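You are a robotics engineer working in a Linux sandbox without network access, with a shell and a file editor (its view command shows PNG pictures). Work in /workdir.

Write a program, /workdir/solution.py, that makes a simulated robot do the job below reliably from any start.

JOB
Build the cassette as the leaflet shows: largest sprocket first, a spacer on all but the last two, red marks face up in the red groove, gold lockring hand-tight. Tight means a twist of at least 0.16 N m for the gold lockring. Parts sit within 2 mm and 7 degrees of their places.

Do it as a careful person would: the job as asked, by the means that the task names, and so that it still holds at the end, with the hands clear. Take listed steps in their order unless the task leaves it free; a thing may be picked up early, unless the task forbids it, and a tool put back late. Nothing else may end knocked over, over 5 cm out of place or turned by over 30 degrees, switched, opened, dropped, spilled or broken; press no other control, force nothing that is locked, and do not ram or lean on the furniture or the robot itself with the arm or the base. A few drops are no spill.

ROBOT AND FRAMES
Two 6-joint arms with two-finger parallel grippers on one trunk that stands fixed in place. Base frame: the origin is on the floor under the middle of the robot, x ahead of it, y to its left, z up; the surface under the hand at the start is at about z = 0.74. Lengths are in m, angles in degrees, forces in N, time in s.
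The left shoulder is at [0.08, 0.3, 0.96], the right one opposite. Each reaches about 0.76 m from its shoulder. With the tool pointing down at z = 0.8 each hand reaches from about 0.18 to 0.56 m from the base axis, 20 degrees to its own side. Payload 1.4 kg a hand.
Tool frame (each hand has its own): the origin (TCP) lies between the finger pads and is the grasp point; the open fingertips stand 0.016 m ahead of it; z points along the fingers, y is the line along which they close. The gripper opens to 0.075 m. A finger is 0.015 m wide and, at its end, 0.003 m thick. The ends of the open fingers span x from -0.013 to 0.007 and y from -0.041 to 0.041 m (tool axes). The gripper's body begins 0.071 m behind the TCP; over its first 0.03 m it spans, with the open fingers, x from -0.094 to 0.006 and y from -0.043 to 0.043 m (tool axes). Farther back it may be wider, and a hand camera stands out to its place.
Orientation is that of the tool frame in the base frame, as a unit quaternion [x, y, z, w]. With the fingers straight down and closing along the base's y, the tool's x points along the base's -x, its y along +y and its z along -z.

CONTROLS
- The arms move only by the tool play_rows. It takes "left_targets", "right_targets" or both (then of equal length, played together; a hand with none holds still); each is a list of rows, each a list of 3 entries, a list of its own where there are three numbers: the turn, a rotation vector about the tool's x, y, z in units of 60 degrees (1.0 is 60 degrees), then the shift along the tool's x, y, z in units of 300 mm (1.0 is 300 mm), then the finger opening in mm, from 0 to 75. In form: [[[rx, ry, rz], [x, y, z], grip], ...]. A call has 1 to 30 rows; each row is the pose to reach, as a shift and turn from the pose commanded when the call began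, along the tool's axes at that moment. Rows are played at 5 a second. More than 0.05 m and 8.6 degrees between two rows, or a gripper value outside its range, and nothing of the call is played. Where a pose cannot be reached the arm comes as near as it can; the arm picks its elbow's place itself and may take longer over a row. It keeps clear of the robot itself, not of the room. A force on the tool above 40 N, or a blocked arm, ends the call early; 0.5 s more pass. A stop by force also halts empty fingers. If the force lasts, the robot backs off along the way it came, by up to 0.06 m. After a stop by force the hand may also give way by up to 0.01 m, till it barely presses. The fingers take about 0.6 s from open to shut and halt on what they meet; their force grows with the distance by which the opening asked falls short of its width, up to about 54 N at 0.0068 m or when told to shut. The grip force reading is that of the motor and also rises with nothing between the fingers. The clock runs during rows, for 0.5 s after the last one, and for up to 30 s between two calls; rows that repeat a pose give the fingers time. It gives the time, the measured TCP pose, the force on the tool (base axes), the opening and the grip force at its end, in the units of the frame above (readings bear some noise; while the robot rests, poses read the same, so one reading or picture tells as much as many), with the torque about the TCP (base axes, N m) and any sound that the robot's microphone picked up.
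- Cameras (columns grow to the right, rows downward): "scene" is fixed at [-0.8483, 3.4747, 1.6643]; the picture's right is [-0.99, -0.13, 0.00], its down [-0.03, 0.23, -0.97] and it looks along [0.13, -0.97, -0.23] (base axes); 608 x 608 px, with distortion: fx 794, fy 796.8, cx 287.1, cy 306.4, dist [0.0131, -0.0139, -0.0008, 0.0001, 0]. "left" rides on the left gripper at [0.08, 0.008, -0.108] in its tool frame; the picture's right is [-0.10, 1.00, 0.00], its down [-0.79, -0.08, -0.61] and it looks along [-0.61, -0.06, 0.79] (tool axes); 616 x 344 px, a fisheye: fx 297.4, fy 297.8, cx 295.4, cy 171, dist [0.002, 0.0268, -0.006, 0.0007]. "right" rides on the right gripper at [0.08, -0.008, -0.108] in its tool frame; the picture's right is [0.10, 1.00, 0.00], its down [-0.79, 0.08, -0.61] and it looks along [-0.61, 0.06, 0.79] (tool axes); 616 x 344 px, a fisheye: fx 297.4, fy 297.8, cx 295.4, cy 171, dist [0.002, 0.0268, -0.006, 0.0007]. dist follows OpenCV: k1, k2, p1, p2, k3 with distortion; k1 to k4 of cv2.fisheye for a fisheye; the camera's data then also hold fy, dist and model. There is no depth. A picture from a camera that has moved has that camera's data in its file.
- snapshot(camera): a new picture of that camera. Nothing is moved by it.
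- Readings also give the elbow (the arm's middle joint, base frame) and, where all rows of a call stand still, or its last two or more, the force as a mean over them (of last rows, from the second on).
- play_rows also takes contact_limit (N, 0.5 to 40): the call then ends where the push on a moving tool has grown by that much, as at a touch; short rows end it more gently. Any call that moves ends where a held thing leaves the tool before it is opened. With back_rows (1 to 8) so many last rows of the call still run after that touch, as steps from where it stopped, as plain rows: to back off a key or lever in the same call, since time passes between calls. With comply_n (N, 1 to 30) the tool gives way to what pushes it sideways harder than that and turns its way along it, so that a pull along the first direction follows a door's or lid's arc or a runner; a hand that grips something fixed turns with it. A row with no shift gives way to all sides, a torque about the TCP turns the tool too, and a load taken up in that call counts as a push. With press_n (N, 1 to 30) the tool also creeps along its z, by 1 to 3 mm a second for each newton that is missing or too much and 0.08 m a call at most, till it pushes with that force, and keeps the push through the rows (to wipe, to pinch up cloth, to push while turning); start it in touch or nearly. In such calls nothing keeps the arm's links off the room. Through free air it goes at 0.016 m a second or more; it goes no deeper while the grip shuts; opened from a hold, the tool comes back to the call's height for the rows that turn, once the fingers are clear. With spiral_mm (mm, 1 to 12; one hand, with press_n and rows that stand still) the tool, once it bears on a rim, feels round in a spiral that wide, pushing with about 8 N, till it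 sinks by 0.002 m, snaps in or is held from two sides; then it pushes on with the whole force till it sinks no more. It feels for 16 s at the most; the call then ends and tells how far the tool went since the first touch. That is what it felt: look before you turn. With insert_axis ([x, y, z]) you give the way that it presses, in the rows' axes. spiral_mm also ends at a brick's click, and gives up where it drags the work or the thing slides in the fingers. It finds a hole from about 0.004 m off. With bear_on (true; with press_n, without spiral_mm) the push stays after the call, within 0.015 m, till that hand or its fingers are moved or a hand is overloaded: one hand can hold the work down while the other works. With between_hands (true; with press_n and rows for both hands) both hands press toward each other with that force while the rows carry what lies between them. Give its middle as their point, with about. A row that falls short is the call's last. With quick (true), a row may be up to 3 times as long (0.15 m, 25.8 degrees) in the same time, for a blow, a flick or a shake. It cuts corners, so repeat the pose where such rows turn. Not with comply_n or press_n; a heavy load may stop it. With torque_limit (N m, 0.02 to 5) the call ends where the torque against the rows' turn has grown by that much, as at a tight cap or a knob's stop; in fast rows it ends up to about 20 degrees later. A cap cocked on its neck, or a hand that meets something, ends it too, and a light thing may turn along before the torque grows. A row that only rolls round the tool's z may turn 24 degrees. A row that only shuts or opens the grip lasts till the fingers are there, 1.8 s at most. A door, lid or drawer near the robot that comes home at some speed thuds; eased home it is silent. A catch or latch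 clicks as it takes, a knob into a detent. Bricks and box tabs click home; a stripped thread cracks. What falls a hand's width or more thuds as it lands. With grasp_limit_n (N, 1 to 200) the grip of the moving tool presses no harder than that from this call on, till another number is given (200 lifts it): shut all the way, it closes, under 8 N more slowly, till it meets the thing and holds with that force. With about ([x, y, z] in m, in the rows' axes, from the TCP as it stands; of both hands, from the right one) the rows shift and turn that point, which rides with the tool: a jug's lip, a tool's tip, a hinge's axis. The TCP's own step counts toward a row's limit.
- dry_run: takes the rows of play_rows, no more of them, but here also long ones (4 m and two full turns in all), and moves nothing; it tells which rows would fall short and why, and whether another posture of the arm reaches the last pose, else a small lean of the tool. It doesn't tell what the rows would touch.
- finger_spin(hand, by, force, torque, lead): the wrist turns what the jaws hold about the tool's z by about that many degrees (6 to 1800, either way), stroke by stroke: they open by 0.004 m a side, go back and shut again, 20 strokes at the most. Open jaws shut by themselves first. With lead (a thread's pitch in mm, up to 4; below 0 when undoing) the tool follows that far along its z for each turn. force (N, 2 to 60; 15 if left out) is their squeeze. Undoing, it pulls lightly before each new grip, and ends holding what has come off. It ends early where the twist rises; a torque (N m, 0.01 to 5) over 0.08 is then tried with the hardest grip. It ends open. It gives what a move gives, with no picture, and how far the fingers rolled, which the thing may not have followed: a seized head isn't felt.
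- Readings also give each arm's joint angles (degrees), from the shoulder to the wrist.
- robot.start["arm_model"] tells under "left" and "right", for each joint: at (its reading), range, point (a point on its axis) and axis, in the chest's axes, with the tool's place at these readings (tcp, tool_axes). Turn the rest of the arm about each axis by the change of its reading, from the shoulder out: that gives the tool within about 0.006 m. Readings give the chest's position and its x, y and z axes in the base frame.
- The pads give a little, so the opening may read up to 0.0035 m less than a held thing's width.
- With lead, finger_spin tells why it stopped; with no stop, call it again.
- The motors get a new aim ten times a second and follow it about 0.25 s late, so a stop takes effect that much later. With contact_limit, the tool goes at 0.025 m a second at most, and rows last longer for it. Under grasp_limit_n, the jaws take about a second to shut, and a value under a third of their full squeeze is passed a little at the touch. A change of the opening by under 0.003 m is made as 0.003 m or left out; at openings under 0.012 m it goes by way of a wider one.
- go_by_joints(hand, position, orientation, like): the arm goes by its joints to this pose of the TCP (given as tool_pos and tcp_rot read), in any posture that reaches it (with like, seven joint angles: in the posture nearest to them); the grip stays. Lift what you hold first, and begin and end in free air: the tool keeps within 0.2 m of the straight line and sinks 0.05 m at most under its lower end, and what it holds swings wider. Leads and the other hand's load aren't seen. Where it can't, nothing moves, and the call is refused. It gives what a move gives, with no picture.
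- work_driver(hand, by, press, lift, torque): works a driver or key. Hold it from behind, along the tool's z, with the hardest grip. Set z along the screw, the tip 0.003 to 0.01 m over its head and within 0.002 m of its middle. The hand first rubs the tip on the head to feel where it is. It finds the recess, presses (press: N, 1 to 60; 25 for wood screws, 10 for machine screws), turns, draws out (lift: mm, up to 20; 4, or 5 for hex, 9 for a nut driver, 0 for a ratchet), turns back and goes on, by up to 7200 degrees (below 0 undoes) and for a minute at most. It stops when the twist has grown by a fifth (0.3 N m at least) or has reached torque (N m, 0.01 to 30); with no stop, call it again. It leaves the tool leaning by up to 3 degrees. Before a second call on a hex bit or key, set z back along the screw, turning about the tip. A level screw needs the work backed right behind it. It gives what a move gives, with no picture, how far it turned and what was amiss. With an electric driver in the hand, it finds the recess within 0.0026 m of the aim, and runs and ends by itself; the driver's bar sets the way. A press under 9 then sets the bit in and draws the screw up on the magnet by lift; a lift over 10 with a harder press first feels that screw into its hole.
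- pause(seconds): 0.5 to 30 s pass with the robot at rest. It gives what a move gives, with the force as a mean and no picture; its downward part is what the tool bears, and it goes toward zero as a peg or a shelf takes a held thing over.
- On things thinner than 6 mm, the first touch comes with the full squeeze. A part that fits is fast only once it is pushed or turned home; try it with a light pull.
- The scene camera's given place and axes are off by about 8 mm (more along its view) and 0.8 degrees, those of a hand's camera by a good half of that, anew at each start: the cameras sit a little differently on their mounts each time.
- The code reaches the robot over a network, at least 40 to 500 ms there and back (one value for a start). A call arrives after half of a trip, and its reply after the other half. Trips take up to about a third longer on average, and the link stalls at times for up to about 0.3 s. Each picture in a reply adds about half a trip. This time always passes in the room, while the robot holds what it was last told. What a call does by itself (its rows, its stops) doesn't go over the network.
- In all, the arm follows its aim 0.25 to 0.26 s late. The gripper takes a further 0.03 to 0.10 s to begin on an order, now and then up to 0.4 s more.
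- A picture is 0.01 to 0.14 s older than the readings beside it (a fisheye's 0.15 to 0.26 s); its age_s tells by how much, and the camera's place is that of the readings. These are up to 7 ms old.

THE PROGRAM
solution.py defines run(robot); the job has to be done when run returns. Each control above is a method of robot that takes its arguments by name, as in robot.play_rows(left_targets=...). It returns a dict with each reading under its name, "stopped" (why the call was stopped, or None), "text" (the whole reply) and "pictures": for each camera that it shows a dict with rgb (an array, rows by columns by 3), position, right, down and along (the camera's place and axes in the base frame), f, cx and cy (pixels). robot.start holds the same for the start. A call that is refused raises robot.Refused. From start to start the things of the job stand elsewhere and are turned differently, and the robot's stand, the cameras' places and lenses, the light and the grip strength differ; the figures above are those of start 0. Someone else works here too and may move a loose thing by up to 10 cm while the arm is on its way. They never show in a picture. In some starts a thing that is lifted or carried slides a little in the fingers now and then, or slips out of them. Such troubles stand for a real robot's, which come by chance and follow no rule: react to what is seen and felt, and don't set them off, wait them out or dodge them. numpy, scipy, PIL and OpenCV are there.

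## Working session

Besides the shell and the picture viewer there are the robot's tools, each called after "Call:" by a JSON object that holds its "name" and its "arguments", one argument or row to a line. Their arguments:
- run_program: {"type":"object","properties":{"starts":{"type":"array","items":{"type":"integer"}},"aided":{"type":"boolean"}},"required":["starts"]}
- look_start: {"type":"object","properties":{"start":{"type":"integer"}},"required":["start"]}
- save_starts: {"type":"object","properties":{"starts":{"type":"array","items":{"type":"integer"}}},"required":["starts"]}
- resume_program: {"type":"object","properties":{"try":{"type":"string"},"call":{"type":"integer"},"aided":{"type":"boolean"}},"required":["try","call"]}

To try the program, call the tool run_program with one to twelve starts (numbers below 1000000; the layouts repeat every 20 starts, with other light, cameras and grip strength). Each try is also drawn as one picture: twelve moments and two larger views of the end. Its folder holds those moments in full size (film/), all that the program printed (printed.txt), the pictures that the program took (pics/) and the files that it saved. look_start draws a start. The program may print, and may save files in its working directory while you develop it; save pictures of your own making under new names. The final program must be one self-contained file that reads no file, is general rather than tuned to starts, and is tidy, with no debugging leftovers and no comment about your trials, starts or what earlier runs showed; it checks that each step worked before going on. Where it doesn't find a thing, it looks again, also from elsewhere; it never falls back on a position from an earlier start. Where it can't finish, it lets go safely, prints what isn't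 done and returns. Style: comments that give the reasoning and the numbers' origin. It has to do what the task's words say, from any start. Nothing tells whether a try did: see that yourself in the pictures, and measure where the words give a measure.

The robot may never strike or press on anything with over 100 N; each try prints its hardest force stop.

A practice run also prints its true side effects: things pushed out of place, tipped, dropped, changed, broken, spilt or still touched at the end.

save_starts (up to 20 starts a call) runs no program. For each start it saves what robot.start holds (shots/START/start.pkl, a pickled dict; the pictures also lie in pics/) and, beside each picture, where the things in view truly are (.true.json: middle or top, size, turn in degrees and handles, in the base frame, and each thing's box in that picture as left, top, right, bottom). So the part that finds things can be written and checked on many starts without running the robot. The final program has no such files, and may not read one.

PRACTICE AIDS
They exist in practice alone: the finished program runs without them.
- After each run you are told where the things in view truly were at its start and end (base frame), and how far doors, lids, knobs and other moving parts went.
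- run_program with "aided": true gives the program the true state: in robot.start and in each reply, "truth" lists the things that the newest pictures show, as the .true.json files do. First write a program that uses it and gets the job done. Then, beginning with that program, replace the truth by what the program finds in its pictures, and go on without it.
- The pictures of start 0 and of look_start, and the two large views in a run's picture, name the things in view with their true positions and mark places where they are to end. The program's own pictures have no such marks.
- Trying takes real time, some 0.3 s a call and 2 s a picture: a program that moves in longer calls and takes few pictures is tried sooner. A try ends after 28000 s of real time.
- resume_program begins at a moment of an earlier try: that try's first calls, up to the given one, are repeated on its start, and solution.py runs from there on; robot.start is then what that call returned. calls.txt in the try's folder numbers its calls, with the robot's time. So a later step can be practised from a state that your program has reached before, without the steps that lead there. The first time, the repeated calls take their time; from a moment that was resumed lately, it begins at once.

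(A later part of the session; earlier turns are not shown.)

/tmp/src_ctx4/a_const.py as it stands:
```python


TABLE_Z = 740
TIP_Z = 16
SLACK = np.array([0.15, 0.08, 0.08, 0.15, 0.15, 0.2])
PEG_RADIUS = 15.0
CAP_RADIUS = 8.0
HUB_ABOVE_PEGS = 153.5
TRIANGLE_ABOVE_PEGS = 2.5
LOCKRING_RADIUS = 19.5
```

```bash
cd /workdir && cat src/a_base.py src/a_const.py src/a_dev.py src/b_arm.py
```

```text
from contextlib import suppress
from functools import partial

import cv2
import numpy as np
from scipy.optimize import least_squares
from scipy.spatial.transform import Rotation

# ---------------------------------------------------------------------------
# Poses: 4 x 4 matrices, lengths in mm, angles in degrees
# ---------------------------------------------------------------------------

UP = np.array([0.0, 0.0, 1.0])


class Trouble(Exception):
    """A step did not work; the text says what was seen or felt."""


def unit(vector):
    vector = np.asarray(vector, float)
    return vector / np.linalg.norm(vector, axis=-1, keepdims=True)


def pose(place=(0, 0, 0), turn=(0, 0, 0)):
    """Pose from a place and a rotation vector."""
    result = np.eye(4)
    result[:3, :3] = cv2.Rodrigues(np.radians(np.asarray(turn, float)))[0]
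    result[:3, 3] = place
    return result


def frame(place, z_axis, x_hint):
    """Pose with the given z axis and its x axis as near to the hint as can be."""
    z_axis = unit(z_axis)
    x_axis = unit(x_hint - z_axis * (z_axis @ x_hint))
    result = pose(place)
    result[:3, :3] = np.c_[x_axis, np.cross(z_axis, x_axis), z_axis]
    return result


def placed(where, points):
    return np.asarray(points, float) @ where[:3, :3].T + where[:3, 3]


def moved(where, shift=(0, 0, 0), turn=(0, 0, 0), about=None):
    """The pose turned about a point (its own origin if none) and shifted, in base axes."""
    about = where[:3, 3] if about is None else np.asarray(about, float)
    return pose(about + shift, turn) @ pose(-about) @ where


def difference(goal, now):
    """Shift and rotation vector, in base axes, that take `now` to `goal`."""
    turn = Rotation.from_matrix(goal[:3, :3] @ now[:3, :3].T).as_rotvec(degrees=True)
    return np.r_[goal[:3, 3] - now[:3, 3], turn]


def level(azimuth):
    """Level unit vector(s) at an azimuth."""
    angle = np.radians(azimuth)
    return np.stack([np.cos(angle), np.sin(angle), 0 * angle], -1)


def azimuth(vector):
    return np.degrees(np.arctan2(vector[1], vector[0]))


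def wrapped(angle, period=360):
    return (angle + period / 2) % period - period / 2


norm = np.linalg.norm
inverse = np.linalg.inv


# ---------------------------------------------------------------------------
# Sizes (mm). The robot's are given; the kit's are measured in close-up pictures.
# ---------------------------------------------------------------------------

TABLE_Z = 740
TIP_Z = 16                          # the fingertips, ahead of the TCP
PAD_CORNER = (6.5, 0, TIP_Z)        # the pads' corner on the camera's side
OPEN = 75
RELEASE = 16                        # how much wider the fingers go to let go

# The order on the leaflet: these sprockets stand in racks, the smallest lies on a peg.
RACKED, SMALLEST, SPACERS = (32, 28, 24, 21, 18, 16, 14), 12, 6
SPROCKET_THICKNESS, SMALLEST_THICKNESS, TOOTH_TIP = 1.8, 5.0, 2.5
TAB_RADIUS, NOTCH_RADIUS = 16.2, 17.45
MARK_RADIUS, SMALLEST_MARK_RADIUS = 20.7, 18.4
SPACER_RADIUS, SPACER_BORE, SPACER_THICKNESS = 21.0, 17.6, 3.0
LOCKRING_RADIUS, LOCKRING_BORE, LOCKRING_HEIGHT, FLANGE, THREAD_PITCH = 19.3, 11.0, 12.0, 5.0, 1.06
PEG_RADIUS, PEG_HEIGHT, RACK_THICKNESS = 15.0, 13.5, 13.0
CAP_RADIUS, BODY_LENGTH = 7.7, 35.0                 # the axle's cap is flush with the splined body
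HUB_ABOVE_PEGS, TRIANGLE_ABOVE_PEGS, LOCKRING_ABOVE_PEGS = 153.5, 2.5, 4.5
LEAFLET_FOOT, LEAFLET_LEAN = (115, 0, -174), 29     # from the top of the hub; degrees

# N m. The job asks for 0.16, and the joints' friction may show as up to 0.2 more.
STROKE_TORQUE, TIGHTENING_TORQUE = 0.3, 0.4
DEV = {}  #D
def say(*a): DEV['r'].say(*a) if DEV else None  #D
def note(p, outline, where): DEV['r'].note('fit', outline=outline, where=where, pic=p.n) if DEV else None  #D
def truth(name):  #D
    T = getattr(DEV.get('r'), '__dict__', {}).get('truth', {}); hub = T.get('hub stand')  #D
    S = sorted([t for k, t in T.items() if hub and t.get('centre', [0, 0, 0])[2] > .875 and 'leaf' not in k], key=lambda t: t['centre'][2])  #D
    return [(t['name'][:12], np.round(1000 * np.array(t['centre']) - [1000 * hub['centre'][0], 1000 * hub['centre'][1], 919]).tolist(), t.get('yaw'), t.get('tilt')) for t in S[-1:]]  #D
def lies(part):  #D
    W = {32: 'thirty-two', 28: 'twenty-eight', 24: 'twenty-four', 21: 'twenty-one', 18: 'eighteen', 16: 'sixteen', 14: 'fourteen', 12: 'twelve'}  #D
    t = getattr(DEV.get('r'), '__dict__', {}).get('truth', {}).get(W[part.teeth] + '-tooth sprocket' if part.teeth else 'gold ' + part.name)  #D
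    return t and ('TRUE', np.round(1000 * np.array(t['centre'])).tolist(), t.get('yaw'), t.get('tilt'))  #D
def state(bench, part, tag=None): DEV['freeze']((bench, part), tag or f"t{DEV['r'].n}") if DEV else None  #D


# ---------------------------------------------------------------------------
# One arm: its model, and motion that makes up for the joints' friction
# ---------------------------------------------------------------------------

# play_rows allows 50 mm and 8.6 degrees a row, and 30 rows a call.
ROW_MM, ROW_DEGREES, ROWS = 40, 6.5, 30
STIFFNESS = np.array([1.4, 1.4, 1.45, 0.25, 0.18, 0.17])       # N m a degree; torque readings over the joints' lag
HAND_CENTRE = (-35, 0, -90)     # about where the hand's weight acts, tool axes


class Arm:
    """Joint angles are always in terms of the readings; `true` poses are where
    the hand really is, going by the errors that the survey has measured."""

    def __init__(self, robot, side):
        self.robot, self.side = robot, side
        self.outward = 1 if side == "left" else -1
        model = robot.start["arm_model"][side]
        limits = np.array(model["range"], float)
        self.real = limits[:, 1] > limits[:, 0]          # the list holds one dummy joint
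        self.low, self.high = limits[self.real].T
        # The elbow is straight at 14 degrees; short of that the hand can still be steered.
        self.low[2] = 19
        chest = 1000 * np.array(robot.start["chest position"])
        self.rest = np.array(model["at"], float)[self.real]
        self.points = 1000 * np.array(model["point"])[self.real] + chest
        self.axes = unit(np.array(model["axis"])[self.real])
        self.cross = np.cross(np.eye(3), self.axes[:, None])
        tool_axes = np.array(model["tool_axes"])
        self.rest_tool = frame(1000 * np.array(model["tcp"]) + chest, tool_axes[2], tool_axes[0])
        self.grip = OPEN                # the opening that is asked for
        self.read(robot.start)
        self.given_mount = inverse(self.tool(self.joints)) @ camera_pose(robot.start["pictures"][side])
        self.finger_mount = self.given_mount.copy()
        self.forget_errors()
        self.command = self.joints.copy()
        self.command_known, self.stopped = False, None

    # --- model

    def forget_errors(self):
        self.offset = np.zeros(6)       # true less read joint angles
        self.play = np.zeros(6)         # slack that the hand's weight takes up
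        self.focal = 1.0                # true over given focal length
        self.mount = self.finger_mount  # the camera's pose in tool axes

    def links(self, joints):
        """How each link has moved from the model's posture; takes stacks of postures."""
        angle = np.radians(joints - self.rest)[..., None, None]
        turns = np.eye(3) + np.sin(angle) * self.cross + (1 - np.cos(angle)) * self.cross @ self.cross
        links = np.zeros(turns.shape[:-2] + (4, 4))
        links[..., :3, :3], links[..., 3, 3] = turns, 1
        links[..., :3, 3] = self.points - (turns @ self.points[:, :, None])[..., 0]
        for i in range(1, 6):
            links[..., i, :, :] = links[..., i - 1, :, :] @ links[..., i, :, :]
        return links

    def tool(self, joints):
        return self.links(joints)[..., 5, :, :] @ self.rest_tool

    def hinges(self, joints):
        """Points on the joints' axes, the axes, and the tool's pose."""
        links = self.links(joints)
        turns = links[..., :3, :3]
        points = (turns @ self.points[:, :, None])[..., 0] + links[..., :3, 3]
        return points, (turns @ self.axes[:, :, None])[..., 0], links[..., 5, :, :] @ self.rest_tool

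    def jacobian(self, joints):
        points, axes, tool = self.hinges(joints)
        return np.vstack([np.radians(np.cross(axes, tool[:3, 3] - points)).T, axes.T]), tool

    def weight_side(self, joints):
        """For each joint, -1 to 1: the side of its slack on which the hand's weight lays it."""
        points, axes, tool = self.hinges(joints)
        centre = tool[..., None, :3, :3] @ np.array(HAND_CENTRE, float) + tool[..., None, :3, 3]
        lever = (np.cross(centre - points, -UP) * axes).sum(-1)
        return np.tanh(lever / 5)

    def errors(self, joints):
        return self.offset + self.play * self.weight_side(joints)

    def true(self, joints=None):
        joints = self.joints if joints is None else joints
        return self.tool(joints + self.errors(joints))

    def solve(self, goal, seed=None, margin=1.5, within=0.05):
        """Joint readings that truly put the tool at the goal, or within so many mm of it; None if there are none."""
        joints = np.array(self.joints if seed is None else seed, float)
        low, high = self.low + margin, self.high - margin
        weights = np.array([1, 1, 1, 3, 3, 3.0])          # a degree counts as 3 mm
        for _ in range(60):
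            jacobian, tool = self.jacobian(joints + self.errors(joints))
            miss = difference(goal, tool) * weights
            if norm(miss) < 0.01:
                break
            jacobian *= weights[:, None]
            # A joint that is pushed against its stop is left out.
            pull = jacobian.T @ miss
            jacobian[:, (joints <= low) & (pull < 0) | (joints >= high) & (pull > 0)] = 0
            step = np.linalg.solve(jacobian.T @ jacobian + 1e-3 * norm(miss) * np.eye(6), jacobian.T @ miss)
            before, joints = joints, np.clip(joints + step * min(1, 20 / max(abs(step).max(), 1)), low, high)
            if norm(joints - before) < 1e-3:
                break
        return joints if norm(miss) < within else None

    def from_stops(self, joints):
        """How many degrees the nearest joint is from the end of its range."""
        return np.minimum(joints - self.low, self.high - joints).min()

    # --- readings

    def read(self, reply):
        """Take in a reply. The joints read to 0.1 degrees, a millimetre at the
        hand, so they are refined with the tool's place, which reads to 0.1 mm."""
        side = self.side
        rough = np.array(reply[side + "_joint angles"], float)[self.real]
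        jacobian, tool = self.jacobian(rough)
        miss = 1000 * np.array(reply[side + "_tool_pos"]) - tool[:3, 3]
        shifts = jacobian[:3]
        self.joints = rough + shifts.T @ np.linalg.solve(shifts @ shifts.T + 2 * np.eye(3), miss)
        self.opening = 1000 * reply[side + "_opening"]
        self.squeeze = reply[side + "_finger_force"]
        self.force = np.array(reply[side + "_contact_force"], float)
        self.torque = np.array(reply[side + "_ft_torque"], float)

    def holds(self):
        """Whether something keeps the fingers apart. The thinnest part reads 0.9 mm."""
        return self.opening > self.grip + 0.6 and self.squeeze > 8

    # --- motion

    def synchronise(self):
        """Rows count from the commanded pose, which can't be read. At the start
        and after a stop, an absolute move to where the hand stands fixes it."""
        tool = self.tool(self.joints)
        like = np.zeros(len(self.real))
        like[self.real] = self.joints
        self.command, self.command_known = self.joints.copy(), True
        try:
            self.read(self.robot.go_by_joints(
                hand=self.side, position=(tool[:3, 3] / 1000).tolist(),
                orientation=Rotation.from_matrix(tool[:3, :3]).as_quat().tolist(), like=like.tolist()))
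        except self.robot.Refused:
            # Close to the other arm it is refused. The measured pose has to do till the next call.
            self.command_known = False

    def play_commands(self, commands, **options):
        """Play joint commands, one to a row. Tells whether all were played."""
        for first in range(0, len(commands), ROWS):
            batch = commands[first:first + ROWS]
            steps = inverse(self.tool(self.command)) @ self.tool(np.array(batch))
            turns = Rotation.from_matrix(steps[:, :3, :3]).as_rotvec(degrees=True)
            rows = [[(turn / 60).tolist(), (step[:3, 3] / 300).tolist(), float(self.grip)]
                    for turn, step in zip(turns, steps)]
            try:
                reply = self.robot.play_rows(**{self.side + "_targets": rows}, **options)
            except self.robot.Refused as refusal:
                raise Trouble(f"the robot refused a move: {refusal}") from refusal
            self.read(reply)
            self.command, self.stopped = batch[-1], reply["stopped"]
            if reply["stopped"] or "out of reach" in reply["text"]:
                self.command, self.command_known = self.joints.copy(), False
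                return False
        return True

    def follow(self, path, speed=ROW_MM, rest=2, **options):
        """Command the postures in turn, at `speed` mm a row, then rest for some rows."""
        if not self.command_known:
            self.synchronise()
        commands, here = [], self.command
        for posture in path:
            change = posture - here
            tools = self.tool(here + np.linspace(0, 1, 21)[:, None] * change)
            shift = norm(np.diff(tools[:, :3, 3], axis=0), axis=1).max()
            turn = Rotation.from_matrix(tools[1:, :3, :3] @ inverse(tools[:-1, :3, :3])).magnitude().max()
            count = int(20 * max(shift / speed, np.degrees(turn) / ROW_DEGREES * ROW_MM / max(speed, 10))) + 1
            commands += [here + change * k / count for k in range(1, count + 1)]
            here = posture
        return self.play_commands(commands + commands[-1:] * rest, **options)

    def line(self, goals):
        """Postures along straight lines through true poses; None if they leave the arm's reach."""
        start, path = self.true(self.command), [self.command]
        for goal in goals:
            way = difference(goal, start)
            count = int(max(norm(way[:3]) / 8, norm(way[3:]) / 4)) + 1
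            for k in range(1, count + 1):
                path.append(self.solve(moved(start, way[:3] * k / count, way[3:] * k / count), path[-1], margin=0.7, within=8))
                if path[-1] is None:
                    return None
            start = goal
        return path[1:]

    def try_slide(self, *goals, speed=8, **options):
        """Command the hand along straight lines through true poses. Tells whether it went unstopped."""
        path = self.line(goals)
        if path is None:
            raise Trouble(f"the {self.side} hand can't reach {goals[-1][:3, 3].round()}")
        return self.follow(path, speed, **options)

    def slide(self, *goals, **options):
        if not self.try_slide(*goals, **options):
            raise Trouble(f"the {self.side} hand was stopped: {self.stopped or 'out of reach'}")

    def lag(self):
        return difference(self.true(self.command), self.true())

    def led(self, goal, lag=None):
        """The command for a goal, if the hand trails it as it trails its command now."""
        lag = self.lag() if lag is None else lag
        return moved(goal, lag[:3], lag[3:])

    def pushing(self, goal, force):
        """The joint command with which the soft joints hold the hand at the goal while it exerts a force."""
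        joints = self.solve(goal)
        if joints is None:
            raise Trouble(f"the {self.side} hand can't reach {goal[:3, 3].round()}")
        torques = np.degrees(force @ self.jacobian(joints + self.errors(joints))[0][:3]) / 1000
        return np.clip(joints + torques / STIFFNESS, self.low + 0.7, self.high - 0.7)

    def lower_to(self, goal, within, back=UP):
        """Come down on a true pose from the side `back`, in free air, to within so many mm.

        The joints stick and slip, so a small nudge either does nothing or jumps.
        Coming down anew with a corrected aim ends more alike each time."""
        self.slide(self.led(goal), speed=5)
        for _ in range(4):
            if norm(difference(goal, self.true())[:3]) < within:
                break
            # In free air the hand hangs below its command, or at most 4 mm above it.
            if self.lag()[2] < -9:
                raise Trouble(f"the {self.side} hand came down on something")
            aim = self.led(goal)
            self.slide(moved(aim, 12 * back), aim, speed=4)

        self.grip = opening
        self.follow([self.command], rest=5)

    def look(self):
        return Picture(self, self.robot.snapshot(camera=self.side)["pictures"][self.side])
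```

```bash
cd /workdir && cat src/c_pic.py src/d_fit.py src/e_shapes.py
```

```text
# ---------------------------------------------------------------------------
# Pictures
# ---------------------------------------------------------------------------

def camera_pose(data):
    return frame(1000 * np.array(data["position"]), data["along"], np.array(data["right"]))


class Picture:
    """A fisheye picture, with the camera's place corrected by the arm's known errors."""

    def __init__(self, arm, data):
        self.arm, self.joints = arm, arm.joints.copy()
        self.rgb = data["rgb"].astype(np.float32)
        self.given_focal = np.array([data["f"], data["fy"]])
        self.centre = np.array([data["cx"], data["cy"]])
        self.bend = np.r_[np.array(data["dist"])[::-1], 1]
        self.read_tool = camera_pose(data) @ inverse(arm.given_mount)
        self.directions = {}
        self.correct()

    def correct(self, slack=0):
        arm = self.arm
        self.focal = self.given_focal * arm.focal
        true = arm.tool(self.joints + arm.errors(self.joints) + slack)
        self.tool = true @ inverse(arm.tool(self.joints)) @ self.read_tool
        self.camera = self.tool @ arm.mount

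    def project(self, points):
        """Pixels of points in the base frame (the model of cv2.fisheye)."""
        local = (points - self.camera[:3, 3]) @ self.camera[:3, :3]
        off_axis = np.maximum(norm(local[..., :2], axis=-1, keepdims=True), 1e-9)
        angle = np.arctan2(off_axis, local[..., 2:])
        return self.centre + self.focal * local[..., :2] / off_axis * angle * np.polyval(self.bend, angle ** 2)

    def rays(self, pixels):
        flat = (np.asarray(pixels, float) - self.centre) / self.focal
        angle = bent = np.maximum(norm(flat, axis=-1, keepdims=True), 1e-9)
        for _ in range(6):
            angle = bent / np.polyval(self.bend, angle ** 2)
        return np.concatenate([flat / bent * np.sin(angle), np.cos(angle)], -1) @ self.camera[:3, :3].T

    def on_level(self, pixels, height):
        """Where the pixels' rays meet a level plane; rays that don't go down end far away."""
        rays, eye = self.rays(pixels), self.camera[:3, 3]
        return eye + rays * (eye[2] - height) / np.maximum(-rays[..., 2:], 1e-3)

    def inside(self, pixels, border=4):
        size = np.array(self.rgb.shape[1::-1])
        return ((pixels >= border) & (pixels < size - border)).all(-1)

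    def sample(self, pixels, image=None):
        pixels = pixels.astype(np.float32)
        image = self.rgb if image is None else image
        return cv2.remap(image, pixels[..., 0], pixels[..., 1], cv2.INTER_CUBIC, borderMode=cv2.BORDER_REPLICATE)

    def edge_directions(self, blur=1.1):
        """For each pixel: how clear an edge it shows (0 to 1), and that times the cosine and
        the sine of twice its normal's angle. Steps of under 6 grey levels a pixel count little."""
        if blur not in self.directions:
            across, down = (cv2.Sobel(self.rgb, -1, *order, scale=1 / 8) for order in ((1, 0), (0, 1)))
            terms = np.dstack([term.sum(2) for term in (across ** 2 + down ** 2, across ** 2 - down ** 2, 2 * across * down)])
            terms = cv2.GaussianBlur(terms, (0, 0), 1.1)
            self.directions[blur] = cv2.GaussianBlur(terms / (terms[..., :1] + 6 ** 2), (0, 0), max(blur - 1.1, 0.01))
        return self.directions[blur]

    def jaggedness(self):
        """High where edges of several directions lie close together, as along a row of teeth."""
        clear, cosine, sine = cv2.split(self.edge_directions(4.5))
        return clear - np.hypot(cosine, sine)

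    # --- coloured patches

    def redness(self):
        red, green, blue = cv2.split(self.rgb)
        return (red - np.maximum(green, blue) - abs(green - blue)) / (red + 30)

    def goldness(self):
        red, green, blue = cv2.split(self.rgb)
        return np.minimum(red - blue, 2.2 * (green - blue)) / (red + 30)

    def rims(self, mask, least):
        """Outer rims (pixels) of the mask's patches that lie wholly in the picture."""
        found = cv2.findContours(mask.astype(np.uint8), cv2.RETR_LIST, cv2.CHAIN_APPROX_NONE)[0]
        outer = [rim[:, 0] for rim in found if len(rim) >= least and cv2.contourArea(rim, True) <= 0]
        return [rim for rim in outer if len(rim) < 600 and self.inside(rim, 2).all()]

    def red_spots(self):
        """Middle (pixel) of each small red patch, and the mean colour round it."""
        redness, spots = self.redness(), []
        for rim in self.rims(redness > 0.2, 4):
            (left, top), (right, bottom) = rim.min(0) - 2, rim.max(0) + 3
            if max(right - left, bottom - top) < 45 and redness[top:bottom, left:right].max() > 0.28:
                weight = np.clip(redness[top:bottom, left:right] - 0.08, 0, None) * self.rgb[top:bottom, left:right, 0]
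                rows, columns = np.mgrid[top:bottom, left:right]
                middle = np.array([(weight * columns).sum(), (weight * rows).sum()]) / weight.sum()
                around = middle + (rim - middle) + 4 * unit(rim - middle + 1e-6)
                spots.append((middle, np.median(self.sample(around[None])[0], axis=0)))
        return spots

    def round_patches(self, image, levels, height, radius, tolerance, roundness=0.06):
        """Middles (pixels) of patches that, laid on the level plane, are circles of about that radius."""
        found = []
        for threshold in levels:
            for rim in self.rims(image > threshold, 20):
                flat = self.on_level(rim, height)[:, :2]
                mean = flat.mean(0)
                if abs(norm(flat - mean, axis=1).mean() / radius - 1) > tolerance:
                    continue
                # An ellipse, since the camera's tilt may be known badly.
                middle, sides, angle = cv2.fitEllipse((flat - mean).astype(np.float32))
                local = (flat - mean - middle) @ pose(turn=(0, 0, angle))[:2, :2] / np.maximum(sides, 1e-3) * 2
                error = norm(local, axis=1).std()
                if error < roundness and min(sides) > (1 - 1.3 * tolerance) * max(sides):
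                    found.append((error, self.project(np.r_[mean + middle, height])))
        best = []
        for _, pixel in sorted(found, key=lambda entry: entry[0]):
            if all(norm(pixel - other) > 5 for other in best):
                best.append(pixel)
        return best


# ---------------------------------------------------------------------------
# Fitting a known outline to a picture
# ---------------------------------------------------------------------------
# An outline is an array of rows: point (3), tangent (3), direction out of the
# material (3), and shade: 1 where the material is the lighter side of the edge,
# -1 where it is the darker one, 0 where that depends on the light.

def edge(points, tangents, outward, shade):
    points = np.asarray(points, float)
    return np.c_[points, unit(tangents) + 0 * points, unit(outward) + 0 * points, np.full(len(points), shade)]


def stroke(start, end, count, outward, shade=0):
    shares = (np.arange(count) + 0.5)[:, None] / count
    return edge(start + shares * np.subtract(end, start), np.subtract(end, start), outward, shade)


def circle(radius, height, count, shade=0, hole=False, middle=(0, 0, 0)):
    angles = np.arange(count) * 360 / count
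    spokes = level(angles)
    return edge(middle + radius * spokes + height * UP, level(angles + 90), -spokes if hole else spokes, shade)


def outline_in(picture, outline, where):
    """Pixels of the outline, and the edges' normals in the picture."""
    points = placed(where, outline[:, :3])
    pixels = picture.project(points)
    along = unit(picture.project(points + 0.1 * outline[:, 3:6] @ where[:3, :3].T) - pixels + 1e-9)
    out = picture.project(points + 0.1 * outline[:, 6:9] @ where[:3, :3].T) - pixels
    normals = along[:, ::-1] * (1, -1)
    return pixels, normals * np.where((normals * out).sum(1) < 0, -1, 1)[:, None]


def edge_strengths(picture, pixels, normals, shades, span):
    """Offsets along the normals, and how sharply the colour changes at each."""
    offsets = np.arange(-span - 0.75, span + 0.76, 0.25)
    lines = pixels[:, None] + offsets[:, None] * normals[:, None]
    sideways = 0.8 * normals[:, None, ::-1] * (1, -1)
    colours = sum(picture.sample(lines + k * sideways) for k in (-1, 0, 1)) / 3
    change = colours[:, 6:] - colours[:, :-6]
    strength = norm(change, axis=2)
    return offsets[3:-3], np.where(shades[:, None] * change.sum(2) <= 0, strength, 0)


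def slid(picture, outline, where, span):
    """The pose shifted across the line of sight, by up to `span` pixels, to where most edges agree."""
    pixels, normals = outline_in(picture, outline, where)
    seen = picture.inside(pixels)
    offsets, strength = edge_strengths(picture, pixels[seen], normals[seen], outline[seen, 9], 1.5 * span + 1)
    # One strong edge must not outvote many faint ones.
    votes = cv2.GaussianBlur(strength ** 2 / (strength ** 2 + 25 ** 2), (9, 1), 2.5)
    votes -= cv2.blur(votes, (25, 1))
    steps = np.arange(-span, span + 0.1, 0.5)
    shifts = np.stack(np.meshgrid(steps, steps), -1).reshape(-1, 2)
    columns = np.round((shifts @ normals[seen].T - offsets[0]) * 4).astype(int)
    scores = votes[np.arange(seen.sum()), columns].mean(1) * (1 - 0.15 * (norm(shifts, axis=1) / span) ** 2)
    return onto_pixel(picture, where, outline[seen, :3].mean(0), shift=shifts[scores.argmax()]), scores.max()


def onto_pixel(picture, where, point, pixel=None, shift=0):
    """The pose shifted across the line of sight so that one of its points shows at that pixel."""
    point, eye = placed(where, point), picture.camera[:3, 3]
    pixel = picture.project(point) + shift if pixel is None else pixel
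    return moved(where, eye + picture.rays(pixel) * norm(point - eye) - point)


class Edges:
    """The edges that a picture shows within `span` pixels of an outline."""

    def __init__(self, picture, outline, where, span):
        pixels, normals = outline_in(picture, outline, where)
        seen = picture.inside(pixels)
        self.picture, self.points, self.normals = picture, outline[seen, :3], normals[seen]
        self.pixels, self.trust = pixels[seen], np.zeros(seen.sum())
        if not seen.any():
            return
        offsets, strength = edge_strengths(picture, self.pixels, self.normals, outline[seen, 9], span + 0.25)
        before, here, after = strength[:, :-2], strength[:, 1:-1], strength[:, 2:]
        peaks = np.where((here >= before) & (here > after), here, 0)
        pick = np.arange(len(peaks)), (np.sqrt(peaks) * np.exp(-(offsets[1:-1] / span) ** 2)).argmax(1)
        bend = np.minimum(before[pick] - 2 * here[pick] + after[pick], -1e-6)
        found = offsets[1:-1][pick[1]] + 0.25 * np.clip(0.5 * (before[pick] - after[pick]) / bend, -1, 1)
        self.pixels = self.pixels + found[:, None] * self.normals
        # Steps of under 10 grey levels are the picture's grain.
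        self.trust = np.clip((peaks[pick] - 10) / 25, 0, 1)

    def misses(self, where):
        return ((self.picture.project(placed(where, self.points)) - self.pixels) * self.normals).sum(1)


def fit(views, guess, spread, start=None, spans=(3, 2, 1.5, 1.5)):
    """Pose at which outlines lie on the edges of pictures, and the share of them that does.

    `views` lists (picture, outline). `spread` tells how far the guess may be off:
    mm along and degrees about its own axes. The search begins at `start`."""
    spread = np.asarray(spread, float)
    change = np.zeros(6) if start is None else difference(inverse(guess) @ start, np.eye(4))
    for span in spans:
        edges = [Edges(picture, outline, guess @ pose(change[:3], change[3:]), span) for picture, outline in views]
        trust = np.concatenate([found.trust for found in edges])
        if len(trust) < 8:
            return guess, 0.0

        def misses(values):
            return np.concatenate([found.misses(guess @ pose(values[:3], values[3:])) for found in edges])

        miss = misses(change)
        slopes = np.stack([misses(change + 0.01 * step) - miss for step in np.eye(6)], 1) / 0.01
        for _ in range(3):
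            weights = trust / (1 + (miss / (0.4 * span)) ** 2) ** 2 / 0.5 ** 2      # an edge is good to half a pixel
            system = slopes.T @ (weights[:, None] * slopes) + np.diag(spread ** -2)
            change = change - np.linalg.solve(system, slopes.T @ (weights * miss) + change / spread ** 2)
            miss = misses(change)
    return guess @ pose(change[:3], change[3:]), np.mean((trust > 0) & (abs(miss) < 0.7))


def find(picture, outline, guess, spread, reach_pixels=12, spans=(3, 2, 1.5, 1.5)):
    """Like `fit`, for a thing that may show some pixels away from where it is expected."""
    if picture.inside(picture.project(placed(guess, outline[:, :3]))).sum() < 8:
        return guess, 0.0
    return fit([(picture, outline)], guess, spread, slid(picture, outline, guess, reach_pixels)[0], spans)


def matched(picture, outline, where, span):
    """Score (0 to 1) and pose of the best shift across the line of sight, by up to `span` pixels.
    Unlike `slid` it copes with teeth that are more than a few pixels off."""
    pixels, normals = outline_in(picture, outline, where)
    seen = picture.inside(pixels, -span)
    if seen.sum() < 0.3 * len(outline):
        return 0.0, where
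    spots = pixels[seen].round().astype(int)
    corner, size = spots.min(0), np.ptp(spots, axis=0) + 1
    angles = 2 * np.arctan2(normals[seen, 1], normals[seen, 0])
    pattern = np.zeros((size[1], size[0], 2), np.float32)
    np.add.at(pattern, tuple((spots - corner).T[::-1]), np.c_[np.cos(angles), np.sin(angles)] / len(outline))
    window = cv2.warpAffine(picture.edge_directions()[..., 1:], np.c_[np.eye(2), span - corner], tuple((size + 2 * span).tolist()))
    _, score, _, place = cv2.minMaxLoc(cv2.matchTemplate(window, pattern, cv2.TM_CCORR))
    return score, onto_pixel(picture, where, outline[:, :3].mean(0), shift=np.subtract(place, span))


def hunt(picture, outline, guesses, span, spread):
    """Score and pose of the best fit that begins at one of many guesses."""
    starts = sorted((matched(picture, outline, guess, span) for guess in guesses), key=lambda start: -start[0])
    poses = [fit([(picture, outline)], start, spread)[0] for _, start in starts[:4]]
    return max((matched(picture, outline, where, 0) for where in poses), key=lambda result: result[0])


def smooth_rings(picture, outline, floor, low, high):
    """Likely poses of a ring that lies flat on the floor, between two corners of it, the likeliest first."""
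    guesses = [floor @ pose((x, y, 0)) for x in range(low[0], high[0], 18) for y in range(low[1], high[1], 18)]
    return [where for _, where in sorted((matched(picture, outline, guess, 13) for guess in guesses), key=lambda result: -result[0])]


def jagged_rings(picture, radius, floor, low, high):
    """Likely poses of a ring of teeth that lies or leans on the floor, between two corners of it, the likeliest first.

    The picture is cast into a block of 3 mm cells. For each tilt, the sum of that block's
    shifted copies scores all places at once; a wider ring has to be free of teeth."""
    step, pad = 3, int(radius / 3) + 5
    sizes = np.subtract(high, low) // step
    cells = np.moveaxis(np.mgrid[-pad:sizes[0] + pad, -pad:sizes[1] + pad, -4:2 * pad], 0, -1) * step + np.r_[low, 0]
    pixels = picture.project(placed(floor, cells.reshape(len(cells), -1, 3)))
    # The clutter round the floor is left out.
    behind = placed(inverse(floor), picture.on_level(pixels, floor[2, 3]))[..., :2]
    seen = picture.inside(pixels) & ((behind > np.subtract(low, 25)) & (behind < np.add(high, 25))).all(-1)
    block = np.moveaxis((picture.sample(pixels, picture.jaggedness()) * seen).reshape(cells.shape[:3]), 2, 0).copy()
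    sights = unit(placed(inverse(floor), picture.camera[:3, 3]) - cells[pad:-pad, pad:-pad, 4])
    found = []
    for tilt in range(0, 78, 7):
        for bearing in np.linspace(0, 360, int(52 * np.sin(np.radians(tilt))) + 1, endpoint=False):
            # It rests on the floor itself, or on a peg.
            for rise in np.array([1, PEG_HEIGHT]) + radius * np.sin(np.radians(tilt)):
                where, score = pose(rise * UP, tilt * level(bearing)), 0
                for weight, ring in ((1, radius), (-0.5, radius + 10)):
                    for x, y, z in (placed(where, ring * level(np.arange(0, 360, 15))) / step).round().astype(int) + (pad, pad, 4):
                        score = score + weight * block[z, x:x + sizes[0], y:y + sizes[1]]
                score *= sights @ where[:3, 2] > 0.45       # seen edge on, a ring fits any line
                place = np.unravel_index(score.argmax(), sizes)
                found.append((score.max(), floor @ moved(where, np.r_[low + step * np.array(place), 0])))
    return [where for _, where in sorted(found, key=lambda entry: -entry[0])]


# ---------------------------------------------------------------------------
# Outlines of the fingers and the parts, measured in close-up pictures
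# ---------------------------------------------------------------------------

# The outer ridge of a shut finger on the camera's side, from its tip backward (tool axes).
RIDGE = np.array([[6.4, 1.76, 12.3], [6.9, 6.25, -14.0], [7.0, 19.1, -45.0]])


def finger_outline(opening):
    parts = []
    for side in (1, -1):
        tip, bend, root = (RIDGE + (0, opening / 2, 0)) * (1, side, 1)
        parts += [stroke(tip, bend, 12, (0, side, 0), -1), stroke(bend, root, 20, (0, side, 0), -1),
                  stroke(tip + (0, -0.4 * side, 0.7), tip + (0, -1.2 * side, 0.7), 2, (0, 0, 1), -1)]
    return np.vstack(parts)


def arc(radius, first, last, count, hole=False, shade=0, height=0):
    angles = first + (np.arange(count) + 0.5) / count * (last - first)
    spokes = level(angles)
    return edge(radius * spokes + height * UP, level(angles + 90), -spokes if hole else spokes, shade)


def bore_outline():
    """Nine tabs and the notches between them; the wide tab with the red mark points along -x."""
    parts = [arc(TAB_RADIUS, 169, 191, 3, True, 1)]
    for middle in range(-160, 161, 40):
        first, last = max(middle - 10.5, -165.5), min(middle + 10.5, 165.5)
        parts.append(arc(NOTCH_RADIUS, first + 3, last - 3, 3, True, 1))
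        if middle < 160:
            parts.append(arc(TAB_RADIUS, last + 3, last + 16, 3, True, 1))
        for angle, way in ((first, 90), (last, -90)):
            parts.append(stroke(TAB_RADIUS * level(angle), NOTCH_RADIUS * level(angle), 1, level(angle + way), 1))
    return np.vstack(parts)


def pitch_radius(teeth):
    return 12.7 / 2 / np.sin(np.pi / teeth)          # half-inch chain


def teeth_outline(teeth):
    """Tip, flanks and root of every tooth."""
    shares, heights = [0, 0.08, 0.24, 0.36, 0.5, 0.64, 0.76, 0.92], [2.5, 2.4, -0.7, -3.0, -3.9, -3.0, -0.7, 2.4]
    angles = 180 + (np.arange(teeth)[:, None] + shares).ravel() * 360 / teeth
    points = (pitch_radius(teeth) + np.tile(heights, teeth))[:, None] * level(angles)
    tangents = np.roll(points, -1, 0) - np.roll(points, 1, 0)
    return edge(points, tangents, np.cross(tangents, UP), 0)[::2]


def hidden(picture, points, tool, opening):
    """Which points a hand hides from the camera, going by a box round each finger and one round its body."""
    shares = np.r_[0, 0.02, 0.05, 0.09, 0.14, np.arange(0.2, 0.8, 0.05)][:, None, None]
    x, y, z = np.moveaxis(placed(inverse(tool), points + shares * (picture.camera[:3, 3] - points)), -1, 0)
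    back, out = TIP_Z - z, abs(y) - opening / 2
    thickness = np.interp(back, (0, 30, 60), (3, 6.5, 19))
    finger = (back > -2) & (x > -10 - 0.7 * back) & (out > -2) & (out < thickness + 2)
    body = (z < -66) & (x > -98) & (abs(y) < 46)
    return ((x < 9) & (finger | body)).any(0)
```

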